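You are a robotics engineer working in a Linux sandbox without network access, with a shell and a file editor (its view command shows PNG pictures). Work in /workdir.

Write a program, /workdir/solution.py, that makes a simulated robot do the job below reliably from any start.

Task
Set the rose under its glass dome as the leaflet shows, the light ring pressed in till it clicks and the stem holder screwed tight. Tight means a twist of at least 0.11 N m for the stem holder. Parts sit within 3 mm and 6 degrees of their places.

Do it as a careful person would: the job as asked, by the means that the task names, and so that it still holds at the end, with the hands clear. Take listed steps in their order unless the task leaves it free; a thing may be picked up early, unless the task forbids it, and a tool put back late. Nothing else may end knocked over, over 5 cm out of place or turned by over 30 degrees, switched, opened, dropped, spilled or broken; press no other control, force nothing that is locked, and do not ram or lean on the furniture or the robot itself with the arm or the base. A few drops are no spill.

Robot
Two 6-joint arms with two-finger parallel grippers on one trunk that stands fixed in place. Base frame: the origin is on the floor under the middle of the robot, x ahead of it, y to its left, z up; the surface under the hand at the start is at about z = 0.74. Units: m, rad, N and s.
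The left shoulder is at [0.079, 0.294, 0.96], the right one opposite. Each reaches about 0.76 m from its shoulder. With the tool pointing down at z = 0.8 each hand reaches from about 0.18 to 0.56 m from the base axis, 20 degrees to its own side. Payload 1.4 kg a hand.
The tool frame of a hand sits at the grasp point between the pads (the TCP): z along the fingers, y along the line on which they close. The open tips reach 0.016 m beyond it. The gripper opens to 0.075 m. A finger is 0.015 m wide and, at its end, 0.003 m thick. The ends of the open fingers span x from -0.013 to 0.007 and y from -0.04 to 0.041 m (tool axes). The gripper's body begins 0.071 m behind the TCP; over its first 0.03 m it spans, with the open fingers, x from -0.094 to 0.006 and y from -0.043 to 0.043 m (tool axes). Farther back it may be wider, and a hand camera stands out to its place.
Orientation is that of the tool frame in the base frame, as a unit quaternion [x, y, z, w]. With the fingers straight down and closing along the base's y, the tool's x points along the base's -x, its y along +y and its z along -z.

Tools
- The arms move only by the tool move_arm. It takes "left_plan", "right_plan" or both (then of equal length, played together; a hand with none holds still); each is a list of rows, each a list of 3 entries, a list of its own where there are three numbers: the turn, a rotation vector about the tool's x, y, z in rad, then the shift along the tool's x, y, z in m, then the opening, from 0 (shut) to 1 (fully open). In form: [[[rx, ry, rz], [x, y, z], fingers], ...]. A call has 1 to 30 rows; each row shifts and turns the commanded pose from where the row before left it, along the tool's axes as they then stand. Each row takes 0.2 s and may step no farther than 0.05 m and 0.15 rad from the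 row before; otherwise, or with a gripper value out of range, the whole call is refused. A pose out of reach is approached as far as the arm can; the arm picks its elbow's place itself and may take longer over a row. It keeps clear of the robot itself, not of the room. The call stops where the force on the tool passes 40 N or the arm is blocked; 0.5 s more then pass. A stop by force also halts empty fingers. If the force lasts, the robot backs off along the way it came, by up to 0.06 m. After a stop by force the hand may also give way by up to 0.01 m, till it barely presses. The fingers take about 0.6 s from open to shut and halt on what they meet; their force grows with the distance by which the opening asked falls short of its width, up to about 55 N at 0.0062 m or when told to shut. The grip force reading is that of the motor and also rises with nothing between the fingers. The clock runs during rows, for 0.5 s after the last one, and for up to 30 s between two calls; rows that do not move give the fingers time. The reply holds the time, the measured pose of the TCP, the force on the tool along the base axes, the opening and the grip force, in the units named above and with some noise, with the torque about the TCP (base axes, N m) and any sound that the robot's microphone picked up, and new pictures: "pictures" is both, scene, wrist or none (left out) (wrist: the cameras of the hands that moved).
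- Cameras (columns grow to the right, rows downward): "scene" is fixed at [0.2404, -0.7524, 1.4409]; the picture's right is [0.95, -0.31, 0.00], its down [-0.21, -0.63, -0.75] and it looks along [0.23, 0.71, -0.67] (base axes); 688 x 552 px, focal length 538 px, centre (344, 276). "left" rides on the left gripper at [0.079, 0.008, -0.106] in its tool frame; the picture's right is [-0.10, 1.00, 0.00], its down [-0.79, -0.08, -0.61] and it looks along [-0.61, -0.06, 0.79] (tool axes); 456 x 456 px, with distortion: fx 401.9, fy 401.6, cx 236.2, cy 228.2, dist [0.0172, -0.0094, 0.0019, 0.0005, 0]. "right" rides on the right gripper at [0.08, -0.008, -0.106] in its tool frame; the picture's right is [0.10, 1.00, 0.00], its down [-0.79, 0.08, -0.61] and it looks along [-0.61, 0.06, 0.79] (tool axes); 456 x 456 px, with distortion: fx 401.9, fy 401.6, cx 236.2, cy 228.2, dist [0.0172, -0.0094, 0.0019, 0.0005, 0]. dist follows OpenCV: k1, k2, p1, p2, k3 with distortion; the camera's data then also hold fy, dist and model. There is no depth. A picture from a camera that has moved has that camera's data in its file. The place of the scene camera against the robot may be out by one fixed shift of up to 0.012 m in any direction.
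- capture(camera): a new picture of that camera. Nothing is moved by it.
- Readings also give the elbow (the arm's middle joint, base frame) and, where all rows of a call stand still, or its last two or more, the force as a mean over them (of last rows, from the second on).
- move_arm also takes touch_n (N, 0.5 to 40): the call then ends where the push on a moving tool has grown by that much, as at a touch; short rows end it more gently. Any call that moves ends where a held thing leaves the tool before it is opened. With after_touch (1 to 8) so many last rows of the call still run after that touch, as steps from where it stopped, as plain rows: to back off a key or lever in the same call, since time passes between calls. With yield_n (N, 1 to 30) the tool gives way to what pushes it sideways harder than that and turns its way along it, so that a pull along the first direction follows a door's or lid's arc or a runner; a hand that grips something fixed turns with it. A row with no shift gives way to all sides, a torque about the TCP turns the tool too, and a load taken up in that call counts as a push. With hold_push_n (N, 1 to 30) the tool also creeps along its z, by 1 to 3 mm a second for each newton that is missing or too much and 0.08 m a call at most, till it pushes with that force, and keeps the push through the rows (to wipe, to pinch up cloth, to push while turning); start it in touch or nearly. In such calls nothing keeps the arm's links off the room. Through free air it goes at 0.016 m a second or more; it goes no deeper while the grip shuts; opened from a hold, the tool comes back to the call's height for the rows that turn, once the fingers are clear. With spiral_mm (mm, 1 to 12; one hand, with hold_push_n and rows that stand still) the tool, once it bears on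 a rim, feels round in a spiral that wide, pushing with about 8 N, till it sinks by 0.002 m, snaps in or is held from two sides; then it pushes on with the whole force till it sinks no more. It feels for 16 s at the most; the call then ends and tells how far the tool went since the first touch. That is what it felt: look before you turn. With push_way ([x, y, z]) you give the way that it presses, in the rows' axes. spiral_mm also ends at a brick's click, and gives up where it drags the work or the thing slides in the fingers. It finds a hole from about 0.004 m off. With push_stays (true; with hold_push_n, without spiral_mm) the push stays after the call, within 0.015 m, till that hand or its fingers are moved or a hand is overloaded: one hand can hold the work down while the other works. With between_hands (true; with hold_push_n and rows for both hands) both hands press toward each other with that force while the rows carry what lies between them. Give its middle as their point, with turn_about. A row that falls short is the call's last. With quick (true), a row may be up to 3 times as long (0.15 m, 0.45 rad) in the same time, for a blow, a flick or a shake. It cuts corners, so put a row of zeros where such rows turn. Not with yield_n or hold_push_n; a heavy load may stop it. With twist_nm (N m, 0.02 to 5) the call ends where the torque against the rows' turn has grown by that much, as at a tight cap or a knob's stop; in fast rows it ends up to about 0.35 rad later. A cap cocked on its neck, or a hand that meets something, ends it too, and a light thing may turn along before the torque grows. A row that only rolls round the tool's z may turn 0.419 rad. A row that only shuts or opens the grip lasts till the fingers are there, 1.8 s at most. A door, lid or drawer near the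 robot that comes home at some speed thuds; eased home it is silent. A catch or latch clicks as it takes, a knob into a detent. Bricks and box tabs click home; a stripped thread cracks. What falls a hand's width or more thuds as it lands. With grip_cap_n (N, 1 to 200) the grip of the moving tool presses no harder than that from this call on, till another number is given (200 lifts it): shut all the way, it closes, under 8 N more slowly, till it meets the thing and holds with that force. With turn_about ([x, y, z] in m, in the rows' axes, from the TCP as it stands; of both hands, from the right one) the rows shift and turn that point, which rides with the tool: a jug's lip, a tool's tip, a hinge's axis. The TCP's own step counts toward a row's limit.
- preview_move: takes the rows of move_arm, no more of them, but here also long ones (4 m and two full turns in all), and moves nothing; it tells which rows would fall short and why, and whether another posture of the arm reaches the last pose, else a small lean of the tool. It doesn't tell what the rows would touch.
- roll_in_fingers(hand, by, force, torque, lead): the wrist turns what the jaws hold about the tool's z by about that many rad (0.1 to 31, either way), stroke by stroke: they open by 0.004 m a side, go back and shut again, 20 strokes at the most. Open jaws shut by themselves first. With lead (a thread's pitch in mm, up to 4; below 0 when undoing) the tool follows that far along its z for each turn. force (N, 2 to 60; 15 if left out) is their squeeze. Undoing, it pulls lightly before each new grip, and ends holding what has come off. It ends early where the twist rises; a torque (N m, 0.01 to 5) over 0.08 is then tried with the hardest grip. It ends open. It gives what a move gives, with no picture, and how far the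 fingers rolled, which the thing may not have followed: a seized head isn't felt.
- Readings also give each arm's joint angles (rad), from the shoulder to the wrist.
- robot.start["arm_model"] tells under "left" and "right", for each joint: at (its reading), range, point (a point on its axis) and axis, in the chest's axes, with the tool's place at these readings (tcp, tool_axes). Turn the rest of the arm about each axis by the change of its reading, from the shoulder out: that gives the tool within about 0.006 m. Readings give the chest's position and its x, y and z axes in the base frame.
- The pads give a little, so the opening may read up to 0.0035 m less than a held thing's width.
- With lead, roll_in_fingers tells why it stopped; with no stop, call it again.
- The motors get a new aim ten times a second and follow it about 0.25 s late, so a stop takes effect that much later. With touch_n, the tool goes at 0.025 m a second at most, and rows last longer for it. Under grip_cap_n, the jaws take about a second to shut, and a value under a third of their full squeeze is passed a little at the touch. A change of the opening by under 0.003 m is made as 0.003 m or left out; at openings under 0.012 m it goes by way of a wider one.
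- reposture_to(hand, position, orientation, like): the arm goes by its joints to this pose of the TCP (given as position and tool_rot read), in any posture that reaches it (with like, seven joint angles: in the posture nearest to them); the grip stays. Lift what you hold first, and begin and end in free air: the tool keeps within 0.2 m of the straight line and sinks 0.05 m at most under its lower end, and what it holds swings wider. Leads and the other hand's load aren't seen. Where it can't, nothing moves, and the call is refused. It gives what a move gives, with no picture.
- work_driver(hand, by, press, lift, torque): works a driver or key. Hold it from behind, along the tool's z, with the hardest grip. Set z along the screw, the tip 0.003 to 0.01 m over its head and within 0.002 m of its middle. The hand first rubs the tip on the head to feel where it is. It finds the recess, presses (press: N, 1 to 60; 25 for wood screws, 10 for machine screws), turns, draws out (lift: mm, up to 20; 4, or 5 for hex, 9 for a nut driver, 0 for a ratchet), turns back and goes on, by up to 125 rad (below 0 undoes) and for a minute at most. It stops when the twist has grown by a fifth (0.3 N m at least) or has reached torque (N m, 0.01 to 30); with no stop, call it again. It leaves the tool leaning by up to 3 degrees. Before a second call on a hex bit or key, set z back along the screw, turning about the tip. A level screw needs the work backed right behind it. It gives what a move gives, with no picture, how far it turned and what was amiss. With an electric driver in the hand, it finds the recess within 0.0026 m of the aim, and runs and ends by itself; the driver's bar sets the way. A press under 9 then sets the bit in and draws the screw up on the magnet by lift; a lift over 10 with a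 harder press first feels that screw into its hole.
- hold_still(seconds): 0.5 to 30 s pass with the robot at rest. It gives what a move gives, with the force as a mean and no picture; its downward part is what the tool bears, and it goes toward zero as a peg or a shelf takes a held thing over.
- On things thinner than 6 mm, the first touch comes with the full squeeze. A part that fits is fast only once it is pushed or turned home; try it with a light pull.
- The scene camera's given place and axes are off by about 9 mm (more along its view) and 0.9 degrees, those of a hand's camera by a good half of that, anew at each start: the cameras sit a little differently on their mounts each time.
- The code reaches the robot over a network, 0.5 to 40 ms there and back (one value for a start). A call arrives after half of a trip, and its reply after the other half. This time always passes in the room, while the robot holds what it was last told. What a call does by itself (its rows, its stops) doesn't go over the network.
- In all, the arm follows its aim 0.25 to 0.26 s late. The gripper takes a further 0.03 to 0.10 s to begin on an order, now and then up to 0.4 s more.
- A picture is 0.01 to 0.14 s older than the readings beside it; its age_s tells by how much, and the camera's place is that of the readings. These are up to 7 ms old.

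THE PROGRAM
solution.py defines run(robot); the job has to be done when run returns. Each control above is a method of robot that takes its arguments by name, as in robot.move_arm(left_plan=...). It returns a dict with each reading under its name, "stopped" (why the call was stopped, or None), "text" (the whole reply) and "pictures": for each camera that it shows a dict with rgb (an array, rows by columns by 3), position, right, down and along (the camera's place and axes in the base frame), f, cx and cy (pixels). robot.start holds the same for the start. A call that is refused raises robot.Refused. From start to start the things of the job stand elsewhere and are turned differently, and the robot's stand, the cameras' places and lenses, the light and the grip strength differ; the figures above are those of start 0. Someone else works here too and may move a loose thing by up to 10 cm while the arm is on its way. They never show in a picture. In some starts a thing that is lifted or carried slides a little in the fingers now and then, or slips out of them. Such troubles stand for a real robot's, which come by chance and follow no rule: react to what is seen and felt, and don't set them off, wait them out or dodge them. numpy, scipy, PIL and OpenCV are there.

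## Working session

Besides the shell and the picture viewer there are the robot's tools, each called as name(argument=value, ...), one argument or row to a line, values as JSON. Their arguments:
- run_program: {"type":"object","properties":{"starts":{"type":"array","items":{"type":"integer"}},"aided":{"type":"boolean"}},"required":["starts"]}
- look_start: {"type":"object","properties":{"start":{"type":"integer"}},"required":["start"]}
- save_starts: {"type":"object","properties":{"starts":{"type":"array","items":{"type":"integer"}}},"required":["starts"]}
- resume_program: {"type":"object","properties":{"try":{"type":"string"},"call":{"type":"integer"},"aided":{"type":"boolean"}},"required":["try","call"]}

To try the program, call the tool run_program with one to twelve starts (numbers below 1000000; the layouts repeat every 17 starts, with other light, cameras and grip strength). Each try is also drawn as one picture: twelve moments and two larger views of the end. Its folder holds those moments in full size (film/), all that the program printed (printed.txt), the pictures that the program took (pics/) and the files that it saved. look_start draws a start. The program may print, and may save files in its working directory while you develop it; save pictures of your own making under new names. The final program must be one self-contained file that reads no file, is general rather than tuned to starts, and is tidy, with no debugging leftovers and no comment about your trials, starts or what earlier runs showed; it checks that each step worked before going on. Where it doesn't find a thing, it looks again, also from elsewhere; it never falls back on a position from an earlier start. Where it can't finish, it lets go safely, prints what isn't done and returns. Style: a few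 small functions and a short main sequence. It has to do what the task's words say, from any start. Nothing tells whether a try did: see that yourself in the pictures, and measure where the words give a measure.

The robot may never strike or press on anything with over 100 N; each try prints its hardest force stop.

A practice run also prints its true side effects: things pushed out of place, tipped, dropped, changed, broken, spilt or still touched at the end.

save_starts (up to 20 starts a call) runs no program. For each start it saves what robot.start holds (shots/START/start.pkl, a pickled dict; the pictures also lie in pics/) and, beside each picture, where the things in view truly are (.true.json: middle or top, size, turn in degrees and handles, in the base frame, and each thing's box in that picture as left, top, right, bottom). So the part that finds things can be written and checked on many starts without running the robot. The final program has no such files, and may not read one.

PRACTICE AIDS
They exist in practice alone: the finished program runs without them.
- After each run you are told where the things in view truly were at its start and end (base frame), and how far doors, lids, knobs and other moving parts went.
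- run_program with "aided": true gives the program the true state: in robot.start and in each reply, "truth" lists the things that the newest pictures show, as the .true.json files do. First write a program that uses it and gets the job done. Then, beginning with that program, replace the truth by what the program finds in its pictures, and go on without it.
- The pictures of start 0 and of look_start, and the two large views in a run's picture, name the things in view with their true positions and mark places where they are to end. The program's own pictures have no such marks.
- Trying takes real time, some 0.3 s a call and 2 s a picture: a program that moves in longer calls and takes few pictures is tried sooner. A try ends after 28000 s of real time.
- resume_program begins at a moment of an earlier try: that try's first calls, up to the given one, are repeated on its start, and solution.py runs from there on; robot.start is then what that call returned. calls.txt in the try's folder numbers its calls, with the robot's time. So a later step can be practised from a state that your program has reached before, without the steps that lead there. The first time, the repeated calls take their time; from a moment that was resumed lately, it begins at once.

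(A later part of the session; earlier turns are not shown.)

run_program(
  starts=[102,103,104,105,106,107,108,109,110,111,112,113],
)

```text
start 102: the program ran to its end; ended at 1534 s after 1197 calls; force stops 0; side effects: none; picture: runs/065_start102/film.png
truly, at the start (base frame, m): marble plinth middle [0.549, 0.172, 0.767], turned -1.0 degrees; moss cushion middle [0.33, 0.075, 0.752], turned -122.0 degrees; leaf sprig middle [0.703, 0.024, 0.747], turned 29.0 degrees; rose head middle [0.373, -0.41, 0.761], turned 39.0 degrees; glass dome middle [0.55, -0.227, 0.822], turned -82.0 degrees; name plate middle [0.489, -0.361, 0.765], turned -55.0 degrees; light ring middle [0.354, -0.076, 0.746], turned 141.0 degrees; stem holder middle [0.429, 0.016, 0.751], turned 149.0 degrees; copper boiler middle [0.39, -0.545, 0.786], turned -90.0 degrees; stove sleeve middle [0.37, -0.665, 0.762], turned -90.0 degrees; onion head middle [0.505, -0.5, 0.77], turned -90.0 degrees; plate block middle [0.489, -0.361, 0.75], turned -55.0 degrees; petal column middle [0.5, -0.6, 0.768], turned -90.0 degrees; rose block middle [0.4, -0.195, 0.755], turned -90.0 degrees
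truly, at the end (base frame, m): marble plinth middle [0.454, 0.125, 0.767], turned -60.0 degrees; moss cushion middle [0.454, 0.126, 0.776], turned -101.0 degrees; leaf sprig middle [0.454, 0.125, 0.806], turned -59.0 degrees; rose head middle [0.452, 0.123, 0.844], turned -160.0 degrees; glass dome middle [0.455, 0.126, 0.843], turned -51.0 degrees; name plate middle [0.405, 0.097, 0.782], turned -60.0 degrees; light ring middle [0.454, 0.125, 0.771], turned 165.0 degrees; stem holder middle [0.454, 0.125, 0.805], turned 57.0 degrees; copper boiler middle [0.39, -0.545, 0.786], turned -90.0 degrees; rose block middle [0.4, -0.195, 0.755], turned -90.0 degrees; plate block middle [0.49, -0.36, 0.75], turned -55.0 degrees; stove sleeve middle [0.37, -0.665, 0.762], turned -90.0 degrees; onion head middle [0.505, -0.5, 0.77], turned -90.0 degrees
The rose stands under its dome.

start 103: the program ran to its end; ended at 1859 s after 1439 calls; force stops 0; side effects: none; picture: runs/065_start103/film.png
truly, at the start (base frame, m): marble plinth middle [0.369, -0.117, 0.767], turned 165.0 degrees; moss cushion middle [0.549, -0.124, 0.752], turned -170.0 degrees; leaf sprig middle [0.574, -0.048, 0.747], turned -25.0 degrees; rose head middle [0.622, -0.276, 0.761], turned 80.0 degrees; glass dome middle [0.509, -0.284, 0.822], turned -85.0 degrees; name plate middle [0.514, -0.418, 0.765], turned -91.0 degrees; light ring middle [0.351, 0.072, 0.746], turned 137.0 degrees; stem holder middle [0.447, 0.038, 0.751], turned -113.0 degrees; copper boiler middle [0.39, -0.595, 0.786], turned -90.0 degrees; stove sleeve middle [0.37, -0.715, 0.762], turned -90.0 degrees; rose block middle [0.4, -0.245, 0.755], turned -90.0 degrees; onion head middle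 [0.505, -0.55, 0.77], turned -90.0 degrees; petal column middle [0.5, -0.65, 0.768], turned -90.0 degrees; plate block middle [0.514, -0.418, 0.75], turned -91.0 degrees
truly, at the end (base frame, m): marble plinth middle [0.429, -0.083, 0.767], turned -108.0 degrees; moss cushion middle [0.429, -0.083, 0.776], turned -171.0 degrees; leaf sprig middle [0.429, -0.084, 0.806], turned -109.0 degrees; rose head middle [0.426, -0.085, 0.844], turned 85.0 degrees; glass dome middle [0.429, -0.084, 0.843], turned -56.0 degrees; name plate middle [0.375, -0.067, 0.782], turned -109.0 degrees; light ring middle [0.429, -0.083, 0.771], turned 118.0 degrees; stem holder middle [0.429, -0.083, 0.805], turned -15.0 degrees; rose block middle [0.4, -0.245, 0.755], turned -90.0 degrees; copper boiler middle [0.39, -0.595, 0.786], turned -90.0 degrees; plate block middle [0.516, -0.417, 0.75], turned -91.0 degrees; onion head middle [0.505, -0.55, 0.77], turned -90.0 degrees
Trying again: stopped in row 1 (left hand): the held thing left the tool; the commanded pose is now the measured one
Trying again: stopped in row 1 (left hand): the held thing left the tool; the commanded pose is now the measured one
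The rose stands under its dome.

start 104: the program ran to its end; ended at 1603 s after 1236 calls; force stops 0; side effects: none; picture: runs/065_start104/film.png
truly, at the start (base frame, m): marble plinth middle [0.475, -0.01, 0.767], turned -169.0 degrees; moss cushion middle [0.576, 0.12, 0.752], turned 46.0 degrees; leaf sprig middle [0.321, -0.043, 0.747], turned 179.0 degrees; rose head middle [0.257, -0.131, 0.761], turned -137.0 degrees; glass dome middle [0.493, -0.265, 0.822], turned -68.0 degrees; name plate middle [0.282, -0.292, 0.765], turned -80.0 degrees; light ring middle [0.348, 0.132, 0.746], turned 41.0 degrees; stem holder middle [0.588, 0.192, 0.751], turned -32.0 degrees; rose block middle [0.35, -0.195, 0.755], turned -90.0 degrees; plate block middle [0.282, -0.292, 0.75], turned -80.0 degrees; leaflet middle [0.678, -0.19, 0.873], turned -93.0 degrees
truly, at the end (base frame, m): marble plinth middle [0.443, 0.044, 0.767], turned -165.0 degrees; moss cushion middle [0.443, 0.044, 0.776], turned 29.0 degrees; leaf sprig middle [0.443, 0.045, 0.806], turned -164.0 degrees; rose head middle [0.442, 0.044, 0.844], turned 31.0 degrees; glass dome middle [0.442, 0.044, 0.843], turned -27.0 degrees; name plate middle [0.428, 0.098, 0.782], turned -165.0 degrees; light ring middle [0.443, 0.044, 0.771], turned 30.0 degrees; stem holder middle [0.443, 0.044, 0.805], turned 5.0 degrees; plate block middle [0.283, -0.293, 0.75], turned -80.0 degrees; copper boiler middle [0.34, -0.545, 0.786], turned -90.0 degrees; rose block middle [0.35, -0.195, 0.755], turned -90.0 degrees; onion head middle [0.455, -0.5, 0.77], turned -90.0 degrees; petal column middle [0.45, -0.6, 0.768], turned -90.0 degrees
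Trying again: the left arm fell short
The rose stands under its dome.

start 105: the program ran to its end; ended at 1660 s after 1284 calls; force stops 0; side effects: none; picture: runs/065_start105/film.png
truly, at the start (base frame, m): marble plinth middle [0.495, 0.104, 0.767], turned 143.0 degrees; moss cushion middle [0.638, 0.248, 0.752], turned -58.0 degrees; leaf sprig middle [0.503, 0.287, 0.747], turned -142.0 degrees; rose head middle [0.304, -0.126, 0.761], turned 91.0 degrees; glass dome middle [0.52, -0.247, 0.822], turned 80.0 degrees; name plate middle [0.524, -0.123, 0.765], turned -67.0 degrees; light ring middle [0.387, 0.262, 0.746], turned 91.0 degrees; stem holder middle [0.713, 0.231, 0.751], turned -67.0 degrees; rose block middle [0.4, -0.045, 0.755], turned -90.0 degrees; plate block middle [0.524, -0.123, 0.75], turned -67.0 degrees; onion head middle [0.505, -0.35, 0.77], turned -90.0 degrees
truly, at the end (base frame, m): marble plinth middle [0.443, 0.086, 0.767], turned -118.0 degrees; moss cushion middle [0.443, 0.087, 0.776], turned -79.0 degrees; leaf sprig middle [0.442, 0.087, 0.806], turned -119.0 degrees; rose head middle [0.443, 0.085, 0.844], turned 124.0 degrees; glass dome middle [0.443, 0.087, 0.843], turned 126.0 degrees; name plate middle [0.393, 0.113, 0.782], turned -118.0 degrees; light ring middle [0.443, 0.086, 0.771], turned 80.0 degrees; stem holder middle [0.443, 0.086, 0.805], turned -102.0 degrees; copper boiler middle [0.39, -0.395, 0.786], turned -90.0 degrees; stove sleeve middle [0.37, -0.515, 0.762], turned -90.0 degrees; petal column middle [0.5, -0.45, 0.768], turned -90.0 degrees; onion head middle [0.505, -0.35, 0.77], turned -90.0 degrees
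Trying again: stopped in row 1 (left hand): the held thing left the tool; the commanded pose is now the measured one
The rose stands under its dome.

start 106: the program ran to its end; ended at 1034 s after 755 calls; force stops 0; side effects: none; picture: runs/065_start106/film.png
truly, at the start (base frame, m): marble plinth middle [0.497, 0.023, 0.767], turned -89.0 degrees; moss cushion middle [0.267, 0.04, 0.752], turned -88.0 degrees; leaf sprig middle [0.369, 0.083, 0.747], turned -55.0 degrees; rose head middle [0.341, 0.198, 0.761], turned 80.0 degrees; glass dome middle [0.53, -0.14, 0.822], turned 85.0 degrees; name plate middle [0.351, -0.202, 0.765], turned -67.0 degrees; light ring middle [0.635, 0.196, 0.746], turned -49.0 degrees; stem holder middle [0.456, 0.182, 0.751], turned -148.0 degrees; rose block middle [0.35, -0.095, 0.755], turned -90.0 degrees; plate block middle [0.351, -0.202, 0.75], turned -67.0 degrees; onion head middle [0.455, -0.4, 0.77], turned -90.0 degrees; copper boiler middle [0.34, -0.445, 0.786], turned -90.0 degrees; leaflet middle [0.733, -0.117, 0.873], turned -89.0 degrees
truly, at the end (base frame, m): marble plinth middle [0.444, -0.013, 0.767], turned -88.0 degrees; moss cushion middle [0.444, -0.014, 0.776], turned -134.0 degrees; leaf sprig middle [0.369, 0.083, 0.747], turned -55.0 degrees; rose head middle [0.341, 0.198, 0.761], turned 80.0 degrees; glass dome middle [0.53, -0.14, 0.822], turned 85.0 degrees; name plate middle [0.351, -0.202, 0.765], turned -67.0 degrees; light ring middle [0.444, -0.013, 0.771], turned -68.0 degrees; stem holder middle [0.439, 0.113, 0.757], turned -172.0 degrees; copper boiler middle [0.34, -0.445, 0.786], turned -90.0 degrees; stove sleeve middle [0.32, -0.565, 0.762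], turned -90.0 degrees; plate block middle [0.351, -0.202, 0.75], turned -67.0 degrees; onion head middle [0.455, -0.4, 0.77], turned -90.0 degrees; petal column middle [0.45, -0.5, 0.768], turned -90.0 degrees; rose block middle [0.35, -0.095, 0.755], turned -90.0 degrees
Trying again: no room to turn the holder
Trying again: no room to turn the holder
Trying again: no room to turn the holder
Trying again: no room to turn the holder
Trying again: no room to turn the holder
Trying again: no room to turn the holder
Trying again: no room to turn the holder
Trying again: no room to turn the holder
Trying again: no room to turn the holder
Trying again: no room to turn the holder
Trying again: no room to turn the holder
Trying again: no room to turn the holder
Giving up: the holder could not be put in its place
Not done: holder, sprig, rose, dome, plate

start 107: the program ran to its end; ended at 1766 s after 1359 calls; force stops 1, the hardest at 48 N; side effects: none; picture: runs/065_start107/film.png
truly, at the start (base frame, m): marble plinth middle [0.471, -0.032, 0.767], turned -175.0 degrees; moss cushion middle [0.499, 0.167, 0.752], turned 12.0 degrees; leaf sprig middle [0.362, 0.098, 0.747], turned -111.0 degrees; rose head middle [0.258, -0.305, 0.761], turned 22.0 degrees; glass dome middle [0.475, -0.189, 0.822], turned -128.0 degrees; name plate middle [0.407, -0.352, 0.765], turned -79.0 degrees; light ring middle [0.607, 0.144, 0.746], turned -107.0 degrees; stem holder middle [0.356, -0.067, 0.751], turned 20.0 degrees; rose block middle [0.3, -0.195, 0.755], turned -90.0 degrees; plate block middle [0.407, -0.352, 0.75], turned -79.0 degrees; leaflet middle [0.692, -0.135, 0.873], turned -94.0 degrees
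truly, at the end (base frame, m): marble plinth middle [0.437, 0.003, 0.767], turned -115.0 degrees; moss cushion middle [0.437, 0.003, 0.776], turned -18.0 degrees; leaf sprig middle [0.437, 0.003, 0.806], turned -116.0 degrees; rose head middle [0.436, 0.006, 0.844], turned 95.0 degrees; glass dome middle [0.437, 0.003, 0.843], turned -107.0 degrees; name plate middle [0.386, 0.027, 0.782], turned -116.0 degrees; light ring middle [0.437, 0.003, 0.771], turned -107.0 degrees; stem holder middle [0.437, 0.003, 0.805], turned -113.0 degrees; copper boiler middle [0.29, -0.545, 0.786], turned -90.0 degrees; rose block middle [0.3, -0.195, 0.755], turned -90.0 degrees; plate block middle [0.408, -0.351, 0.75], turned -79.0 degrees; onion head middle [0.405, -0.5, 0.77], turned -90.0 degrees; stove sleeve middle [0.27, -0.665, 0.762], turned -90.0 degrees; petal column middle [0.4, -0.6, 0.768], turned -90.0 degrees
Trying again: stopped in row 3 (left hand): the force on the tool passed its limit at 48 N (the readings are from after the stop); the commanded pose is now the measured one
The rose stands under its dome.

start 108: the program ran to its end; ended at 1633 s after 1252 calls; force stops 0; side effects: none; picture: runs/065_start108/film.png
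truly, at the start (base frame, m): marble plinth middle [0.39, 0.2, 0.767], turned -16.0 degrees; moss cushion middle [0.53, 0.358, 0.752], turned -129.0 degrees; leaf sprig middle [0.555, 0.268, 0.747], turned -159.0 degrees; rose head middle [0.603, 0.064, 0.761], turned 39.0 degrees; glass dome middle [0.585, -0.171, 0.822], turned 98.0 degrees; name plate middle [0.37, -0.165, 0.765], turned -69.0 degrees; light ring middle [0.604, 0.172, 0.746], turned 49.0 degrees; stem holder middle [0.414, 0.377, 0.751], turned -8.0 degrees; rose block middle [0.4, -0.045, 0.755], turned -90.0 degrees; plate block middle [0.37, -0.165, 0.75], turned -69.0 degrees; onion head middle [0.505, -0.35, 0.77], turned -90.0 degrees
truly, at the end (base frame, m): marble plinth middle [0.437, 0.103, 0.767], turned -36.0 degrees; moss cushion middle [0.438, 0.103, 0.776], turned -176.0 degrees; leaf sprig middle [0.437, 0.104, 0.806], turned 144.0 degrees; rose head middle [0.437, 0.103, 0.844], turned 72.0 degrees; glass dome middle [0.437, 0.103, 0.843], turned 124.0 degrees; name plate middle [0.405, 0.058, 0.782], turned -36.0 degrees; light ring middle [0.437, 0.103, 0.771], turned 27.0 degrees; stem holder middle [0.437, 0.103, 0.805], turned -89.0 degrees; copper boiler middle [0.39, -0.395, 0.786], turned -90.0 degrees; stove sleeve middle [0.37, -0.515, 0.762], turned -90.0 degrees; plate block middle [0.371, -0.165, 0.75], turned -69.0 degrees; petal column middle [0.5, -0.45, 0.768], turned -90.0 degrees; onion head middle [0.505, -0.35, 0.77], turned -90.0 degrees
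Trying again: the sprig does not sit right
The rose stands under its dome.

start 109: the program ran to its end; ended at 1539 s after 1141 calls; force stops 0; side effects: none; picture: runs/065_start109/film.png
truly, at the start (base frame, m): marble plinth middle [0.573, -0.128, 0.767], turned 43.0 degrees; moss cushion middle [0.416, -0.051, 0.752], turned 149.0 degrees; leaf sprig middle [0.439, 0.132, 0.747], turned 131.0 degrees; rose head middle [0.318, -0.107, 0.761], turned 28.0 degrees; glass dome middle [0.58, -0.307, 0.822], turned -129.0 degrees; name plate middle [0.388, -0.363, 0.765], turned -123.0 degrees; light ring middle [0.531, 0.037, 0.746], turned 63.0 degrees; stem holder middle [0.404, -0.142, 0.751], turned 24.0 degrees; rose block middle [0.4, -0.245, 0.755], turned -90.0 degrees; plate block middle [0.388, -0.363, 0.75], turned -123.0 degrees; onion head middle [0.505, -0.55, 0.77], turned -90.0 degrees; copper boiler middle [0.39, -0.595, 0.786], turned -90.0 degrees
truly, at the end (base frame, m): marble plinth middle [0.376, 0.045, 0.767], turned 12.0 degrees; moss cushion middle [0.377, 0.045, 0.776], turned 164.0 degrees; leaf sprig middle [0.376, 0.045, 0.806], turned -167.0 degrees; rose head middle [0.374, 0.046, 0.844], turned 110.0 degrees; glass dome middle [0.376, 0.045, 0.843], turned -89.0 degrees; name plate middle [0.388, -0.01, 0.782], turned 12.0 degrees; light ring middle [0.376, 0.045, 0.771], turned 61.0 degrees; stem holder middle [0.376, 0.045, 0.805], turned 7.0 degrees; plate block middle [0.389, -0.364, 0.75], turned -124.0 degrees; rose block middle [0.4, -0.245, 0.755], turned -90.0 degrees; copper boiler middle [0.39, -0.595, 0.786], turned -90.0 degrees; onion head middle [0.505, -0.55, 0.77], turned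 -90.0 degrees
Trying again: the ring is not where it was seen
The rose stands under its dome.

start 110: the program ran to its end; ended at 1968 s after 846 calls; force stops 0; side effects: none; picture: runs/065_start110/film.png
truly, at the start (base frame, m): marble plinth middle [0.52, 0.233, 0.767], turned 121.0 degrees; moss cushion middle [0.468, 0.358, 0.752], turned 93.0 degrees; leaf sprig middle [0.305, 0.234, 0.747], turned 69.0 degrees; rose head middle [0.328, 0.092, 0.761], turned 58.0 degrees; glass dome middle [0.673, 0.091, 0.822], turned -150.0 degrees; name plate middle [0.579, 0.009, 0.765], turned -48.0 degrees; light ring middle [0.378, 0.165, 0.746], turned -95.0 degrees; stem holder middle [0.404, 0.443, 0.751], turned -88.0 degrees; rose block middle [0.456, 0.039, 0.755], turned -45.0 degrees; plate block middle [0.579, 0.009, 0.75], turned -48.0 degrees
truly, at the end (base frame, m): marble plinth middle [0.52, 0.233, 0.767], turned 121.0 degrees; moss cushion middle [0.468, 0.358, 0.752], turned 93.0 degrees; leaf sprig middle [0.305, 0.234, 0.747], turned 69.0 degrees; rose head middle [0.328, 0.092, 0.761], turned 58.0 degrees; glass dome middle [0.673, 0.091, 0.822], turned -150.0 degrees; name plate middle [0.579, 0.009, 0.765], turned -48.0 degrees; light ring middle [0.378, 0.165, 0.746], turned -95.0 degrees; stem holder middle [0.404, 0.443, 0.751], turned -88.0 degrees
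Trying again: the left camera did not get a steady sight of the plinth
Trying again: the left camera did not get a steady sight of the plinth
Trying again: the left camera did not get a steady sight of the plinth
Trying again: the left camera did not get a steady sight of the plinth
Trying again: the left camera did not get a steady sight of the plinth
Trying again: the left camera did not get a steady sight of the plinth
Trying again: the left camera did not get a steady sight of the plinth
Trying again: the left camera did not get a steady sight of the plinth
Trying again: the left camera did not get a steady sight of the plinth
Trying again: the left camera did not get a steady sight of the plinth
Trying again: the left camera did not get a steady sight of the plinth
Trying again: the left camera did not get a steady sight of the plinth
Giving up: the plinth could not be put in its place
Not done: ring, moss, holder, sprig, rose, dome, plate

start 111: the program ran to its end; ended at 1502 s after 1164 calls; force stops 0; side effects: none; picture: runs/065_start111/film.png
truly, at the start (base frame, m): marble plinth middle [0.481, 0.042, 0.767], turned 60.0 degrees; moss cushion middle [0.657, -0.014, 0.752], turned -132.0 degrees; leaf sprig middle [0.344, 0.189, 0.747], turned -49.0 degrees; rose head middle [0.522, -0.173, 0.761], turned 177.0 degrees; glass dome middle [0.535, -0.306, 0.822], turned -18.0 degrees; name plate middle [0.413, -0.3, 0.765], turned -108.0 degrees; light ring middle [0.606, -0.126, 0.746], turned 77.0 degrees; stem holder middle [0.339, -0.038, 0.751], turned -102.0 degrees; rose block middle [0.4, -0.195, 0.755], turned -90.0 degrees; plate block middle [0.413, -0.3, 0.75], turned -108.0 degrees
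truly, at the end (base frame, m): marble plinth middle [0.438, 0.089, 0.767], turned -33.0 degrees; moss cushion middle [0.438, 0.089, 0.776], turned -126.0 degrees; leaf sprig middle [0.437, 0.089, 0.806], turned -37.0 degrees; rose head middle [0.437, 0.092, 0.844], turned 149.0 degrees; glass dome middle [0.438, 0.089, 0.843], turned 39.0 degrees; name plate middle [0.407, 0.042, 0.782], turned -32.0 degrees; light ring middle [0.438, 0.089, 0.771], turned 118.0 degrees; stem holder middle [0.438, 0.089, 0.805], turned 168.0 degrees; copper boiler middle [0.39, -0.545, 0.786], turned -90.0 degrees; plate block middle [0.415, -0.3, 0.75], turned -108.0 degrees; rose block middle [0.4, -0.195, 0.755], turned -90.0 degrees; stove sleeve middle [0.37, -0.665, 0.762], turned -90.0 degrees; onion head middle [0.505, -0.5, 0.77], turned -90.0 degrees
The rose stands under its dome.

start 112: the program ran to its end; ended at 1621 s after 1315 calls; force stops 0; side effects: none; picture: runs/065_start112/film.png
truly, at the start (base frame, m): marble plinth middle [0.68, 0.09, 0.767], turned 91.0 degrees; moss cushion middle [0.56, 0.171, 0.752], turned 116.0 degrees; leaf sprig middle [0.455, 0.224, 0.747], turned 136.0 degrees; rose head middle [0.458, -0.023, 0.761], turned -17.0 degrees; glass dome middle [0.402, 0.112, 0.822], turned -43.0 degrees; name plate middle [0.582, -0.04, 0.765], turned -62.0 degrees; light ring middle [0.353, 0.209, 0.746], turned 153.0 degrees; stem holder middle [0.39, 0.424, 0.751], turned -72.0 degrees; rose block middle [0.527, 0.039, 0.755], turned -45.0 degrees; plate block middle [0.582, -0.04, 0.75], turned -62.0 degrees
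truly, at the end (base frame, m): marble plinth middle [0.373, 0.317, 0.767], turned -16.0 degrees; moss cushion middle [0.373, 0.316, 0.776], turned 134.0 degrees; leaf sprig middle [0.372, 0.318, 0.806], turned 165.0 degrees; rose head middle [0.372, 0.317, 0.844], turned 16.0 degrees; glass dome middle [0.373, 0.318, 0.843], turned -12.0 degrees; name plate middle [0.357, 0.264, 0.782], turned -16.0 degrees; light ring middle [0.373, 0.317, 0.771], turned 90.0 degrees; stem holder middle [0.373, 0.317, 0.805], turned -20.0 degrees
Trying again: the left arm fell short
Trying again: the left arm fell short
Trying again: the ring is not where it was seen
Trying again: the ring is not where it was seen
Trying again: the fingers do not get down to the rose
The rose stands under its dome.

start 113: the program ran to its end; ended at 1809 s after 1366 calls; force stops 0; side effects: none; picture: runs/065_start113/film.png
truly, at the start (base frame, m): marble plinth middle [0.518, 0.183, 0.767], turned 69.0 degrees; moss cushion middle [0.315, 0.273, 0.752], turned 23.0 degrees; leaf sprig middle [0.666, 0.275, 0.747], turned -157.0 degrees; rose head middle [0.259, 0.194, 0.761], turned -110.0 degrees; glass dome middle [0.481, -0.126, 0.822], turned -133.0 degrees; name plate middle [0.296, -0.086, 0.765], turned -67.0 degrees; light ring middle [0.382, 0.134, 0.746], turned -86.0 degrees; stem holder middle [0.393, 0.32, 0.751], turned 104.0 degrees; rose block middle [0.35, 0.005, 0.755], turned -90.0 degrees; plate block middle [0.296, -0.086, 0.75], turned -67.0 degrees; copper boiler middle [0.34, -0.345, 0.786], turned -90.0 degrees; onion head middle [0.455, -0.3, 0.77], turned -90.0 degrees
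truly, at the end (base frame, m): marble plinth middle [0.498, 0.195, 0.767], turned -3.0 degrees; moss cushion middle [0.497, 0.194, 0.776], turned 11.0 degrees; leaf sprig middle [0.497, 0.195, 0.806], turned 178.0 degrees; rose head middle [0.495, 0.195, 0.844], turned -10.0 degrees; glass dome middle [0.498, 0.195, 0.843], turned -105.0 degrees; name plate middle [0.495, 0.139, 0.782], turned -3.0 degrees; light ring middle [0.498, 0.195, 0.771], turned -74.0 degrees; stem holder middle [0.498, 0.195, 0.805], turned -91.0 degrees; copper boiler middle [0.34, -0.345, 0.786], turned -90.0 degrees; stove sleeve middle [0.32, -0.465, 0.762], turned -90.0 degrees; petal column middle [0.45, -0.4, 0.768], turned -90.0 degrees; onion head middle [0.455, -0.3, 0.77], turned -90.0 degrees; plate block middle [0.298, -0.086, 0.75], turned -68.0 degrees; slate base middle [0.445, -0.595, 0.754], turned -90.0 degrees
Trying again: stopped in row 1 (left hand): the held thing left the tool; the commanded pose is now the measured one
Trying again: the sprig is not where it was seen
Trying again: stopped in row 5 (left hand): the held thing left the tool; the commanded pose is now the measured one
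Trying again: stopped in row 4 (left hand): the held thing left the tool; the commanded pose is now the measured one
Trying again: the right arm fell short
The rose stands under its dome.
```

```bash
cd /workdir; cat src/e_calib.py src/f_map.py src/g_bench.py
```

```text
# ---------------------------------------------------------------- calibration

TRIM_SPREAD = np.r_[radians([1, 1, 1, 4, 3, 3]), 0.02, 0.02, 0.015, 0.004, 0.004, 0.005, radians([0.3] * 3)]


class Sighting:
    """A fitted pose in a camera's frame, with weights for how far it can be trusted."""

    def __init__(self, view, fit, radius):
        self.hand, self.q, self.seen = view.hand, view.q, inv(view.pose) @ fit.free
        ray = np.r_[inv(self.seen)[:3, 3], 0, 0, 0]
        floor = np.diag([0.0006] * 3 + [0.004] * 3) ** 2 + np.outer(ray, ray) * (norm(ray) / radius / 1500) ** 2
        self.weight = np.linalg.cholesky(inv(inv(fit.information + np.eye(6)) + floor)).T


def sight_fingers(view):
    """Note where the camera has the two fingertips."""
    view.clear[:] = 1
    shape = [("finger", tip) for tip in both_fingers(FINGERTIP, view.width)]
    fit = Fit([view], shape, view.hand.frames(view.q)[6], (5, 5, 5, 0.2, 0.2, 0.2), (30, 22, 14, 8, 5, 3, 3))
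    if fit.count > 50:
        view.hand.finger_sights.append(Sighting(view, fit, 0.05))
    view.place()


def weighted_misses(errors, sightings, periods=None):
    """Shift and turn of each of some poses, weighted as its sighting says."""
    if periods is not None:
        errors = errors @ rz(-np.round(heading(errors[:, :3, 0]) / periods) * periods)
    steps = np.c_[errors[:, :3, 3], Rotation.from_matrix(errors[:, :3, :3]).as_rotvec()]
    return np.einsum("nij,nj->ni", [sighting.weight for sighting in sightings], steps).ravel()


def trim_misses(hand, trim, places, spots):
    """How far a hand's sightings are from some spots under a trim, and how unlikely that trim is."""
    misses, pairs = [], [(k, s) for k, place in enumerate(places) for s in place.sightings if s.hand is hand]
    if pairs:
        index, sightings = map(list, zip(*pairs))
        seen = hand.camera(np.array([s.q for s in sightings]), trim) @ [s.seen for s in sightings]
        periods = radians([places[k].rest.period or 1e-3 for k in index])
        misses.append(weighted_misses(inv(seen) @ spots[index], sightings, periods))
    if hand.finger_sights:
        seen = CAMERA[hand.name] @ nudge(trim[9:]) @ [s.seen for s in hand.finger_sights]
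        misses.append(weighted_misses(inv(seen), hand.finger_sights))
    drift = hand.frames(hand.first, trim)[6] - links(hand.side, hand.first)[6]
    return misses, [trim / TRIM_SPREAD, drift[:3, 3] / 0.006]


def calibrate(hands, places):
    """Find the trims of the hands, and the places, that best explain all sightings."""
    def unpack(x):
        px, py, yaw = x[15 * len(hands):].reshape(-1, 3).T
        return x[:15 * len(hands)].reshape(-1, 15), at(px, py, TABLE) @ rz(yaw)

    def misses(x):
        trims, spots = unpack(x)
        seen, priors = zip(*[trim_misses(hand, trim, places, spots) for hand, trim in zip(hands, trims)])
        priors = np.concatenate(sum(priors, []) + [(x - start)[15 * len(hands):]])
        return np.concatenate(sum(seen, []) + [priors]), len(priors)

    x = start = np.concatenate([hand.trim for hand in hands]
                               + [(*place.spot[:2, 3], heading(place.spot[:3, 0])) for place in places])
    for tolerance in (30, 6, 2.5):
        miss, firm = misses(x)
        slope = np.array([(misses(x + 1e-6 * e)[0] - miss) / 1e-6 for e in np.eye(len(x))]).T
        step = np.zeros(len(x))
        for _ in range(6):
            weight = 1 / (1 + ((miss + slope @ step) / tolerance) ** 2)
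            weight[-firm:] = 1
            step = -np.linalg.solve(slope.T @ (slope * weight[:, None]), slope.T @ (weight * miss))
        x = x + step
    trims, spots = unpack(x)
    for hand, trim in zip(hands, trims):
        hand.trim = trim
    for place, spot in zip(places, spots):
        place.spot = spot


# ---------------------------------------------------------------- obstacles

CELL, CORNER, CELLS = 0.003, np.array([0.0, -0.75]), (330, 500)
GROUND = np.stack(np.meshgrid(*[CORNER[k] + CELL * np.arange(CELLS[k]) for k in (0, 1)], indexing="ij"), -1)


def cells_of(points):
    """Column and row in the maps."""
    return ((points[..., :2] - CORNER) / CELL)[..., ::-1]


def read(image, points):
    column, row = np.moveaxis(np.round(cells_of(points)).astype(int), -1, 0)
    return image[..., np.clip(row, 0, CELLS[0] - 1), np.clip(column, 0, CELLS[1] - 1)]


def table_top(views):
    """Which cells lie on the table."""
    votes = np.zeros(CELLS)
    for view in views:
        uv = view.project(np.dstack([GROUND, np.full(CELLS, TABLE)]))
        votes += sample((view.shows("table") - np.float32(0.4)) * view.clear, uv)
    bare = cv2.morphologyEx((votes > 0).astype(np.uint8), cv2.MORPH_OPEN, disc(4))
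    _, labels, stats, _ = cv2.connectedComponentsWithStats(bare)
    top = np.zeros(CELLS, np.uint8)
    fill(top, np.argwhere(labels == 1 + stats[1:, 4].argmax())[:, ::-1], 1)
    return top


def backwards(top):
    """The way from the table's front edge to its back."""
    front = GROUND[top > 0][norm(GROUND[top > 0], axis=1).argmin()]
    return front / norm(front)


def clutter_heights(views, solids, top):
    """How high strange things stand on the table at the most, by carving away all that shows wood."""
    region = np.zeros(CELLS, np.uint8)
    fill(region, cells_of(np.vstack([GROUND[top > 0], GROUND[top > 0] + 0.3 * backwards(top)])), 1)
    ballots = []
    for view in views:
        known = np.zeros_like(view.clear)
        for solid in solids + view.solids:
            if ((solid - view.pose[:3, 3]) @ view.pose[:3, 2]).min() > 0.02:
                fill(known, view.project(solid), 1)
        ballots.append(np.where(view.shows("wood"), -2.5, np.where(cv2.dilate(known, disc(5)), -0.01, 1)) * view.clear)
    heights, solid = np.zeros(CELLS, np.float32), cv2.erode(region, disc(3)) > 0
    levels = (0.006, 0.02, 0.035, 0.05, 0.07, 0.09, 0.12, 0.15, 0.19, 0.23, 0.28)
    for height, above in zip(levels, levels[1:]):
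        points = np.c_[GROUND[solid], np.full(solid.sum(), TABLE + height)]
        solid[solid] = sum(sample(ballot, view.project(points)) for view, ballot in zip(views, ballots)) >= 0
        solid = cv2.morphologyEx(solid.astype(np.uint8), cv2.MORPH_OPEN, disc(2)) > 0
        heights[cv2.dilate(solid.astype(np.uint8), disc(1)) > 0] = TABLE + above
    return heights


class Obstacles:
    """A map of heights that tells how far points are from what stands on the table."""
    RINGS = (0, 1, 2, 3, 5, 7, 10, 14, 20, 28)

    def __init__(self, clutter, solids):
        heights = clutter.copy()
        heights[(GROUND[..., 0] < 0.163) & (np.abs(GROUND[..., 1]) < 0.43)] = 0.865
        heights[norm(np.abs(GROUND) - shoulder(1)[:2], axis=-1) < 0.068] = 1.0
        for solid in solids:
            footprint = np.zeros(CELLS, np.uint8)
            fill(footprint, cells_of(solid), 1)
            heights = np.maximum(heights, footprint * np.float32(solid[:, 2].max()))
        layers = [heights]
        for grown in np.diff(self.RINGS):
            layers.append(cv2.dilate(layers[-1], disc(grown)))
        self.layers = np.array(layers)

    def distance(self, points):
        across = np.convolve(self.RINGS, (0.5, 0.5))[:-1] * CELL
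        above = np.maximum(points[..., 2] - read(self.layers, points), 0)
        return np.minimum(np.hypot(across.reshape((-1,) + (1,) * (points.ndim - 1)), above).min(0), 0.09)


# ---------------------------------------------------------------- looking and moving about

PARKED = np.array([0.6, -0.3, 0.4, -0.1, 0, 0])

# Tool poses of the first look round: outward turn of the arm, reach, height, tilt and roll.
STATIONS = [(15, 0.25, 0.98, 5, 0), (15, 0.37, 0.98, 15, -35), (0, 0.44, 0.98, 15, -35), (-15, 0.44, 0.98, 15, -35),
            (0, 0.44, 0.98, 15, 35), (0, 0.37, 0.98, 5, 35), (-15, 0.25, 0.98, 15, 70), (-15, 0.25, 0.98, 5, 105),
            (-30, 0.37, 0.95, 15, 35), (-60, 0.25, 0.98, 15, 70), (0, 0.37, 0.98, 5, -105), (30, 0.25, 0.95, 5, -105)]


def station(hand, outward, reach, height, tilt, roll):
    return hand.solve(at(*shoulder(hand.side)[:2], height) @ rz(radians(outward) * hand.side) @ at(reach)
                      @ pointing(radians(roll) * hand.side, radians(tilt)))[0]


def parked(hand):
    return PARKED * (hand.side, 1, 1, 1, 1, 1)


def is_parked(hand):
    return np.abs(hand.q - parked(hand)).max() < 0.1


def postures_facing(hand, target, distances):
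    """Joint readings at which a hand's camera has a point in sight, ahead of the fingers."""
    tilts, sides = radians(np.arange(-20, 51, 10)), radians([-20, 0, 20])
    yaw, tilt, side, distance = combinations(around(15), tilts, sides, distances)
    facing = pointing(yaw, tilt) @ rx(side) @ CAMERA[hand.name]
    facing[:, :3, 3] = target
    q, room = hand.solve(facing @ at(0, 0.17 * distance, -distance) @ inv(CAMERA[hand.name]))
    return q[room > 0.08], distance[room > 0.08]


def gaps(hand, q, width, obstacles, leeway=0.0):
    """The free space round the fingers, and round the rest of an arm, at some joint readings."""
    centres, radii = hand.balls(q, width)
    free, height = obstacles.distance(centres), centres[..., 2] - TABLE
    free[..., :20] += 0.003 + leeway
    height[..., :4] += 0.005
    gap = np.minimum(free, height) - radii
    return gap[..., :20].min(-1), gap[..., 20:].min(-1)


def gap_to_arm(hand, points, radii=0):
    """The free space between an arm as it stands and each of some sets of points or balls."""
    centres, own = hand.balls(hand.q, hand.width)
    return ((cdist(points.reshape(-1, 3), centres) - own).min(1).reshape(points.shape[:-1]) - radii).min(-1)


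def least_gap(hand, q, obstacles):
    """The free space round an arm at some joint readings, with a margin to the other arm."""
    return np.minimum(np.minimum(*gaps(hand, q, hand.width, obstacles)),
                      gap_to_arm(hand.other, *hand.balls(q, hand.width)) - 0.045)


def detours(hand, q):
    """Some joint readings, and others near them at which the hand is raised, drawn back or folded in."""
    up, back = combinations((0.03, 0.07, 0.12, 0.16), (0, 0.07, 0.14))
    raised, room = hand.solve(at(-back * np.cos(q[0]), -back * np.sin(q[0]), up) @ hand.frames(q)[6])
    folded = np.clip(q + np.outer((0.3, 0.7), (0, -1, 0.5, 0, 0, 0)), LOWEST + 0.1, HIGHEST - 0.1)
    return np.vstack([q, raised[room > 0.03], folded, np.r_[q[0], PARKED[1:]], np.r_[q[0], -0.3, -0.1, -0.1, 0, 0]])


def carries_upright(hand):
    return bool(hand.load) and hand.load.name in HEAVY and lean(hand.load.pose) < 0.5


def passage(hand, start, end, count):
    """Joint readings from one posture to another that keep a heavy load upright, and whether the arm can't do so."""
    q = np.linspace(*np.broadcast_arrays(start, end), count)
    if not carries_upright(hand):
        return q, 0
    tools = hand.frames(q)[6]
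    upright = rz(heading((tools @ hand.load.offset)[..., :3, 0])) @ inv(hand.load.offset)
    upright[..., :3, 3] = tools[..., :3, 3]
    q, room = hand.solve(upright)
    return q, (room < 0.02).any(0)


def passage_cost(hand, start, end, count, obstacles):
    """What speaks against a passage (its length, tight spots, a load held high), and its least free space."""
    q, barred = passage(hand, start, end, count)
    gap, strain = least_gap(hand, q, obstacles) - barred, 0
    if hand.load:
        T = hand.frames(q)[6] @ hand.load.offset
        points = apply(T, hand.load.corners[::len(hand.load.corners) // 100 + 1])
        gap = np.minimum(gap, np.minimum(obstacles.distance(points), points[..., 2] - TABLE).min(-1))
        strain = (T[..., 2, 3] - TABLE).mean(0) * 6
    danger = np.maximum(1 - gap / 0.035, 0) ** 3 + 3 * (gap < 0.004)
    length = norm((end - start) * (1, 1, 1, 0.6, 0.5, 0.3), axis=-1)
    return length + 4 * danger.max(0) + 8 * danger.mean(0) + strain, gap.min(0)


def calibrate_hand(hand, views, plinth):
    """Calibrate a hand on the plinth, from some views and from more that it takes high above the table."""
    for view in views[1::3]:
        sight_fingers(view)
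    calibrate([hand], [])
    for view in views:
        view.place()
        track(view, plinth, [], 20)
    for _ in range(3):
        q, distance = postures_facing(hand, plinth.pose[:3, 3], np.arange(0.25, 0.5, 0.03))
        centres, radii = hand.balls(q, STROKE)
        high = ((centres[..., 2] - radii).min(1) > 0.925) & (norm(centres[..., :2], axis=-1).max(1) < 0.66)
        high &= (centres[:, :36, 0].min(1) > 0.17) & (q[:, 2] < 0.7)
        q, distance = q[high], distance[high] + RANDOM.uniform(0, 0.02, high.sum())
        chosen, weighted = [distance.argmin()], q * (2, 1, 1, 1.5, 1.5, 1)
        for _ in range(5):
            chosen.append((cdist(weighted, weighted[chosen]).min(1) - 6 * distance).argmax())
        views += [hand.look_from(posture) for posture in sorted(q[chosen], key=lambda posture: posture[5])]
        sighted = [view for view in views[-6:] if track(view, plinth, [], 20)]
        if len(sighted) >= 4:
            calibrate([hand], [plinth.place])
            misses = [hand.camera(s.q) @ s.seen[:, 3] - plinth.pose[:, 3] for s in plinth.place.sightings]
            if np.percentile(norm(misses, axis=1), 70) < 0.005:
                plinth.last_seen, plinth.places = plinth.pose, []
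                return
            plinth.place.sightings, hand.trim[:9] = [], 0
    plinth.places = []
    raise Trouble(f"the {hand.name} camera did not get a steady sight of the plinth")


class Bench:
    """Both hands, and all that is known about the table."""

    def __init__(self, robot):
        left, right = self.hands = Hand(robot, "left"), Hand(robot, "right")
        left.other, right.other = right, left
        self.things = make_things()
        self.plinth, self.top, self.clutter = self.things["plinth"], np.zeros(CELLS), np.zeros(CELLS, np.float32)

    def survey(self, plinth):
        """Look over the table with each hand, calibrate both and map what stands there."""
        views = []
        for hand in self.hands:
            hand.other.follow([parked(hand.other)])
            own = [hand.look_from(station(hand, *where)) for where in STATIONS]
            calibrate_hand(hand, own, plinth)
            views += own
        for view in views:
            view.place()
        self.top = table_top(views)
        for view in views:
            self.study(view)
        calibrate(self.hands, [thing.place for thing in self.known()])
        for view in views:
            view.place()
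        self.clutter = clutter_heights(views, self.solids(), self.top)

    def known(self, *without):
        return [thing for thing in self.things.values() if thing.known and thing not in without]

    def solids(self, *without):
        """All known things that no hand holds, and their stands."""
        return ([solid for thing in self.known(*without) if thing.carrier not in self.hands for solid in thing.solids()]
                + [solid for thing in self.things.values() for solid in thing.stand_solids()])

    def obstacles(self, *without):
        return Obstacles(self.clutter, self.solids(*without))

    def study(self, view):
        """Bring the places of all loose things up to date; the plate stands with its face to the front."""
        for thing in self.things.values():
            if not thing.carrier:
                track(view, thing, self.known(thing))
        plate = self.things["plate"]
        for place in plate.places:
            unsure = place.rest.stand or plate.lost and lean(place.rest.pose) < 1
            if unsure and place.spot[:2, 1] @ backwards(self.top) < 0:
                place.spot = place.spot @ rz(np.pi)
        view.solids = self.solids()

    def travel(self, hand, goal):
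        """Take an arm to some joint readings, rising and drawing back as far as things in the way ask for."""
        if joint_room(goal) < -0.02:
            raise Trouble(f"out of the {hand.name} arm's reach")
        obstacles, first, last = self.obstacles(), detours(hand, hand.q), detours(hand, goal)
        out, down = passage_cost(hand, hand.q, first, 8, obstacles)[0], passage_cost(hand, last, goal, 8, obstacles)[0]
        over, gap = passage_cost(hand, first[:, None], last, 30, obstacles)
        i, j = np.unravel_index((0.4 * out[:, None] + over + 0.4 * down).argmin(), over.shape)
        if gap[i, j] <= 0:
            raise Trouble(f"no free way for the {hand.name} arm")
        corners = [hand.q] + [first[i]] * int(i > 0) + [last[j]] + [goal] * int(j > 0)
        between = 10 if carries_upright(hand) else 0
        legs = [passage(hand, a, b, 2 + int(between * np.abs(b - a).sum()))[0][1:] for a, b in pairwise(corners)]
        for leg in legs:
            hand.follow(leg, 0.02 if hand.load else 0.035)

    def park(self, hand):
        if not is_parked(hand):
            self.travel(hand, parked(hand))
        if not hand.load and hand.opening < 1:
            hand.open(STROKE)

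    def viewpoint(self, hand, target, distance, shun=(), elevation=0.8):
        """Joint readings with a free sight of a point, from another side than the cameras at `shun`."""
        obstacles, (q, far) = self.obstacles(), postures_facing(hand, target, distance + np.arange(0, 0.2, 0.035))
        cameras = hand.camera(q)
        way = (cameras[:, :3, 3] - target) / norm(cameras[:, :3, 3] - target, axis=1, keepdims=True)
        sight = target + way[:, None] * np.linspace(0.05, distance, 12)[:, None]
        clear = np.minimum(gap_to_arm(hand.other, sight), 0.025) + np.minimum(obstacles.distance(sight).min(1), 0.01)
        awkward = 0.1 * np.abs(q[:, 4:]).sum(1) + 0.7 * np.abs(cameras[:, 2, 0])
        score = 60 * clear - 4 * far - np.abs(np.arcsin(way[:, 2]) - elevation) - awkward
        for eye in shun:
            score -= 2.5 * (way @ (eye - target) / norm(eye - target)) ** 4
        free = (least_gap(hand, q, obstacles) > 0.03) & (gap_to_arm(hand.other, *hand.balls(q, hand.width)) > 0.085)
        if not free.any():
            raise Trouble(f"no viewpoint for the {hand.name} camera")
        return q[free][score[free].argmax()]

    def look_at(self, hand, target, distance=0.24, **wishes):
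        self.travel(hand, self.viewpoint(hand, target, distance, **wishes))
        return hand.look()

    def find(self, thing):
        """Search the table for a thing, from changing sides, beginning where it was last seen."""
        spots = GROUND[25::50, 25::50][self.top[25::50, 25::50] > 0]
        spots = spots[cdist(spots, [shoulder(1)[:2], shoulder(-1)[:2]]).min(1) < 0.72]
        last, eyes = thing.last_seen[:2, 3], []
        for k, spot in enumerate([last] * 3 + sorted(spots, key=lambda spot: norm(spot - last))[:14]):
            if k > 4 and thing.places and thing.place.belief > 3 * SURE:
                thing.places = [thing.place]
            if thing.known:
                return
            thing.lost = thing.lost or thing.grip is not None
            spot = thing.place.spot[:2, 3] if thing.places and k % 3 else spot
            hand = self.hands[int(spot[1] < 0.15 * (-1) ** k)]
            with suppress(Trouble):
                self.park(hand.other)
                view = self.look_at(hand, np.r_[spot, TABLE + 0.7 * thing.height], 0.27, shun=eyes[-3:], elevation=1.0)
                eyes.append(view.pose[:3, 3])
                self.study(view)
        if not thing.known:
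            raise Trouble(f"the {thing.name} is nowhere to be seen")

    def confirm(self, thing):
        """Look whether a loose thing still stands where it was seen, and find it if not."""
        if thing.known and not thing.carrier:
            hand = self.hands[int(thing.pose[1, 3] < 0)]
            with suppress(Trouble):
                self.park(hand.other)
                view = self.look_at(hand, thing.place.spot[:3, 3] + (0, 0, 0.7 * thing.height), 0.27)
                thing.place.belief = SURE
                self.study(view)
        self.find(thing)
```

```bash
cd /workdir; ls runs/065_start110 runs/065_start110/pics | head -30; ls runs/065_start110/pics | wc -l; ls runs/065_start106/pics | wc -l; cat runs/065_start110/pics/$(ls runs/065_start110/pics | grep json | tail -1)
```

```text
runs/065_start110:
calls.txt
film
film.png
pics
printed.txt
solution.py

runs/065_start110/pics:
000_left.json
000_left.png
000_right.json
000_right.png
000_scene.json
000_scene.png
004_left.json
004_left.png
007_left.json
007_left.png
009_left.json
009_left.png
011_left.json
011_left.png
014_left.json
014_left.png
016_left.json
016_left.png
019_left.json
019_left.png
021_left.json
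726
192
{"position": [0.3109, 0.0146, 1.0972], "right": [-0.8159, 0.451, -0.3616], "down": [0.3712, 0.8883, 0.2704], "along": [0.4432, 0.0865, -0.8923], "f": 401.9, "cx": 236.2, "cy": 228.2, "fy": 401.6, "dist": [0.0172, -0.0094, 0.0019, 0.0005, 0], "model": "radial", "age_s": 0.132}
```

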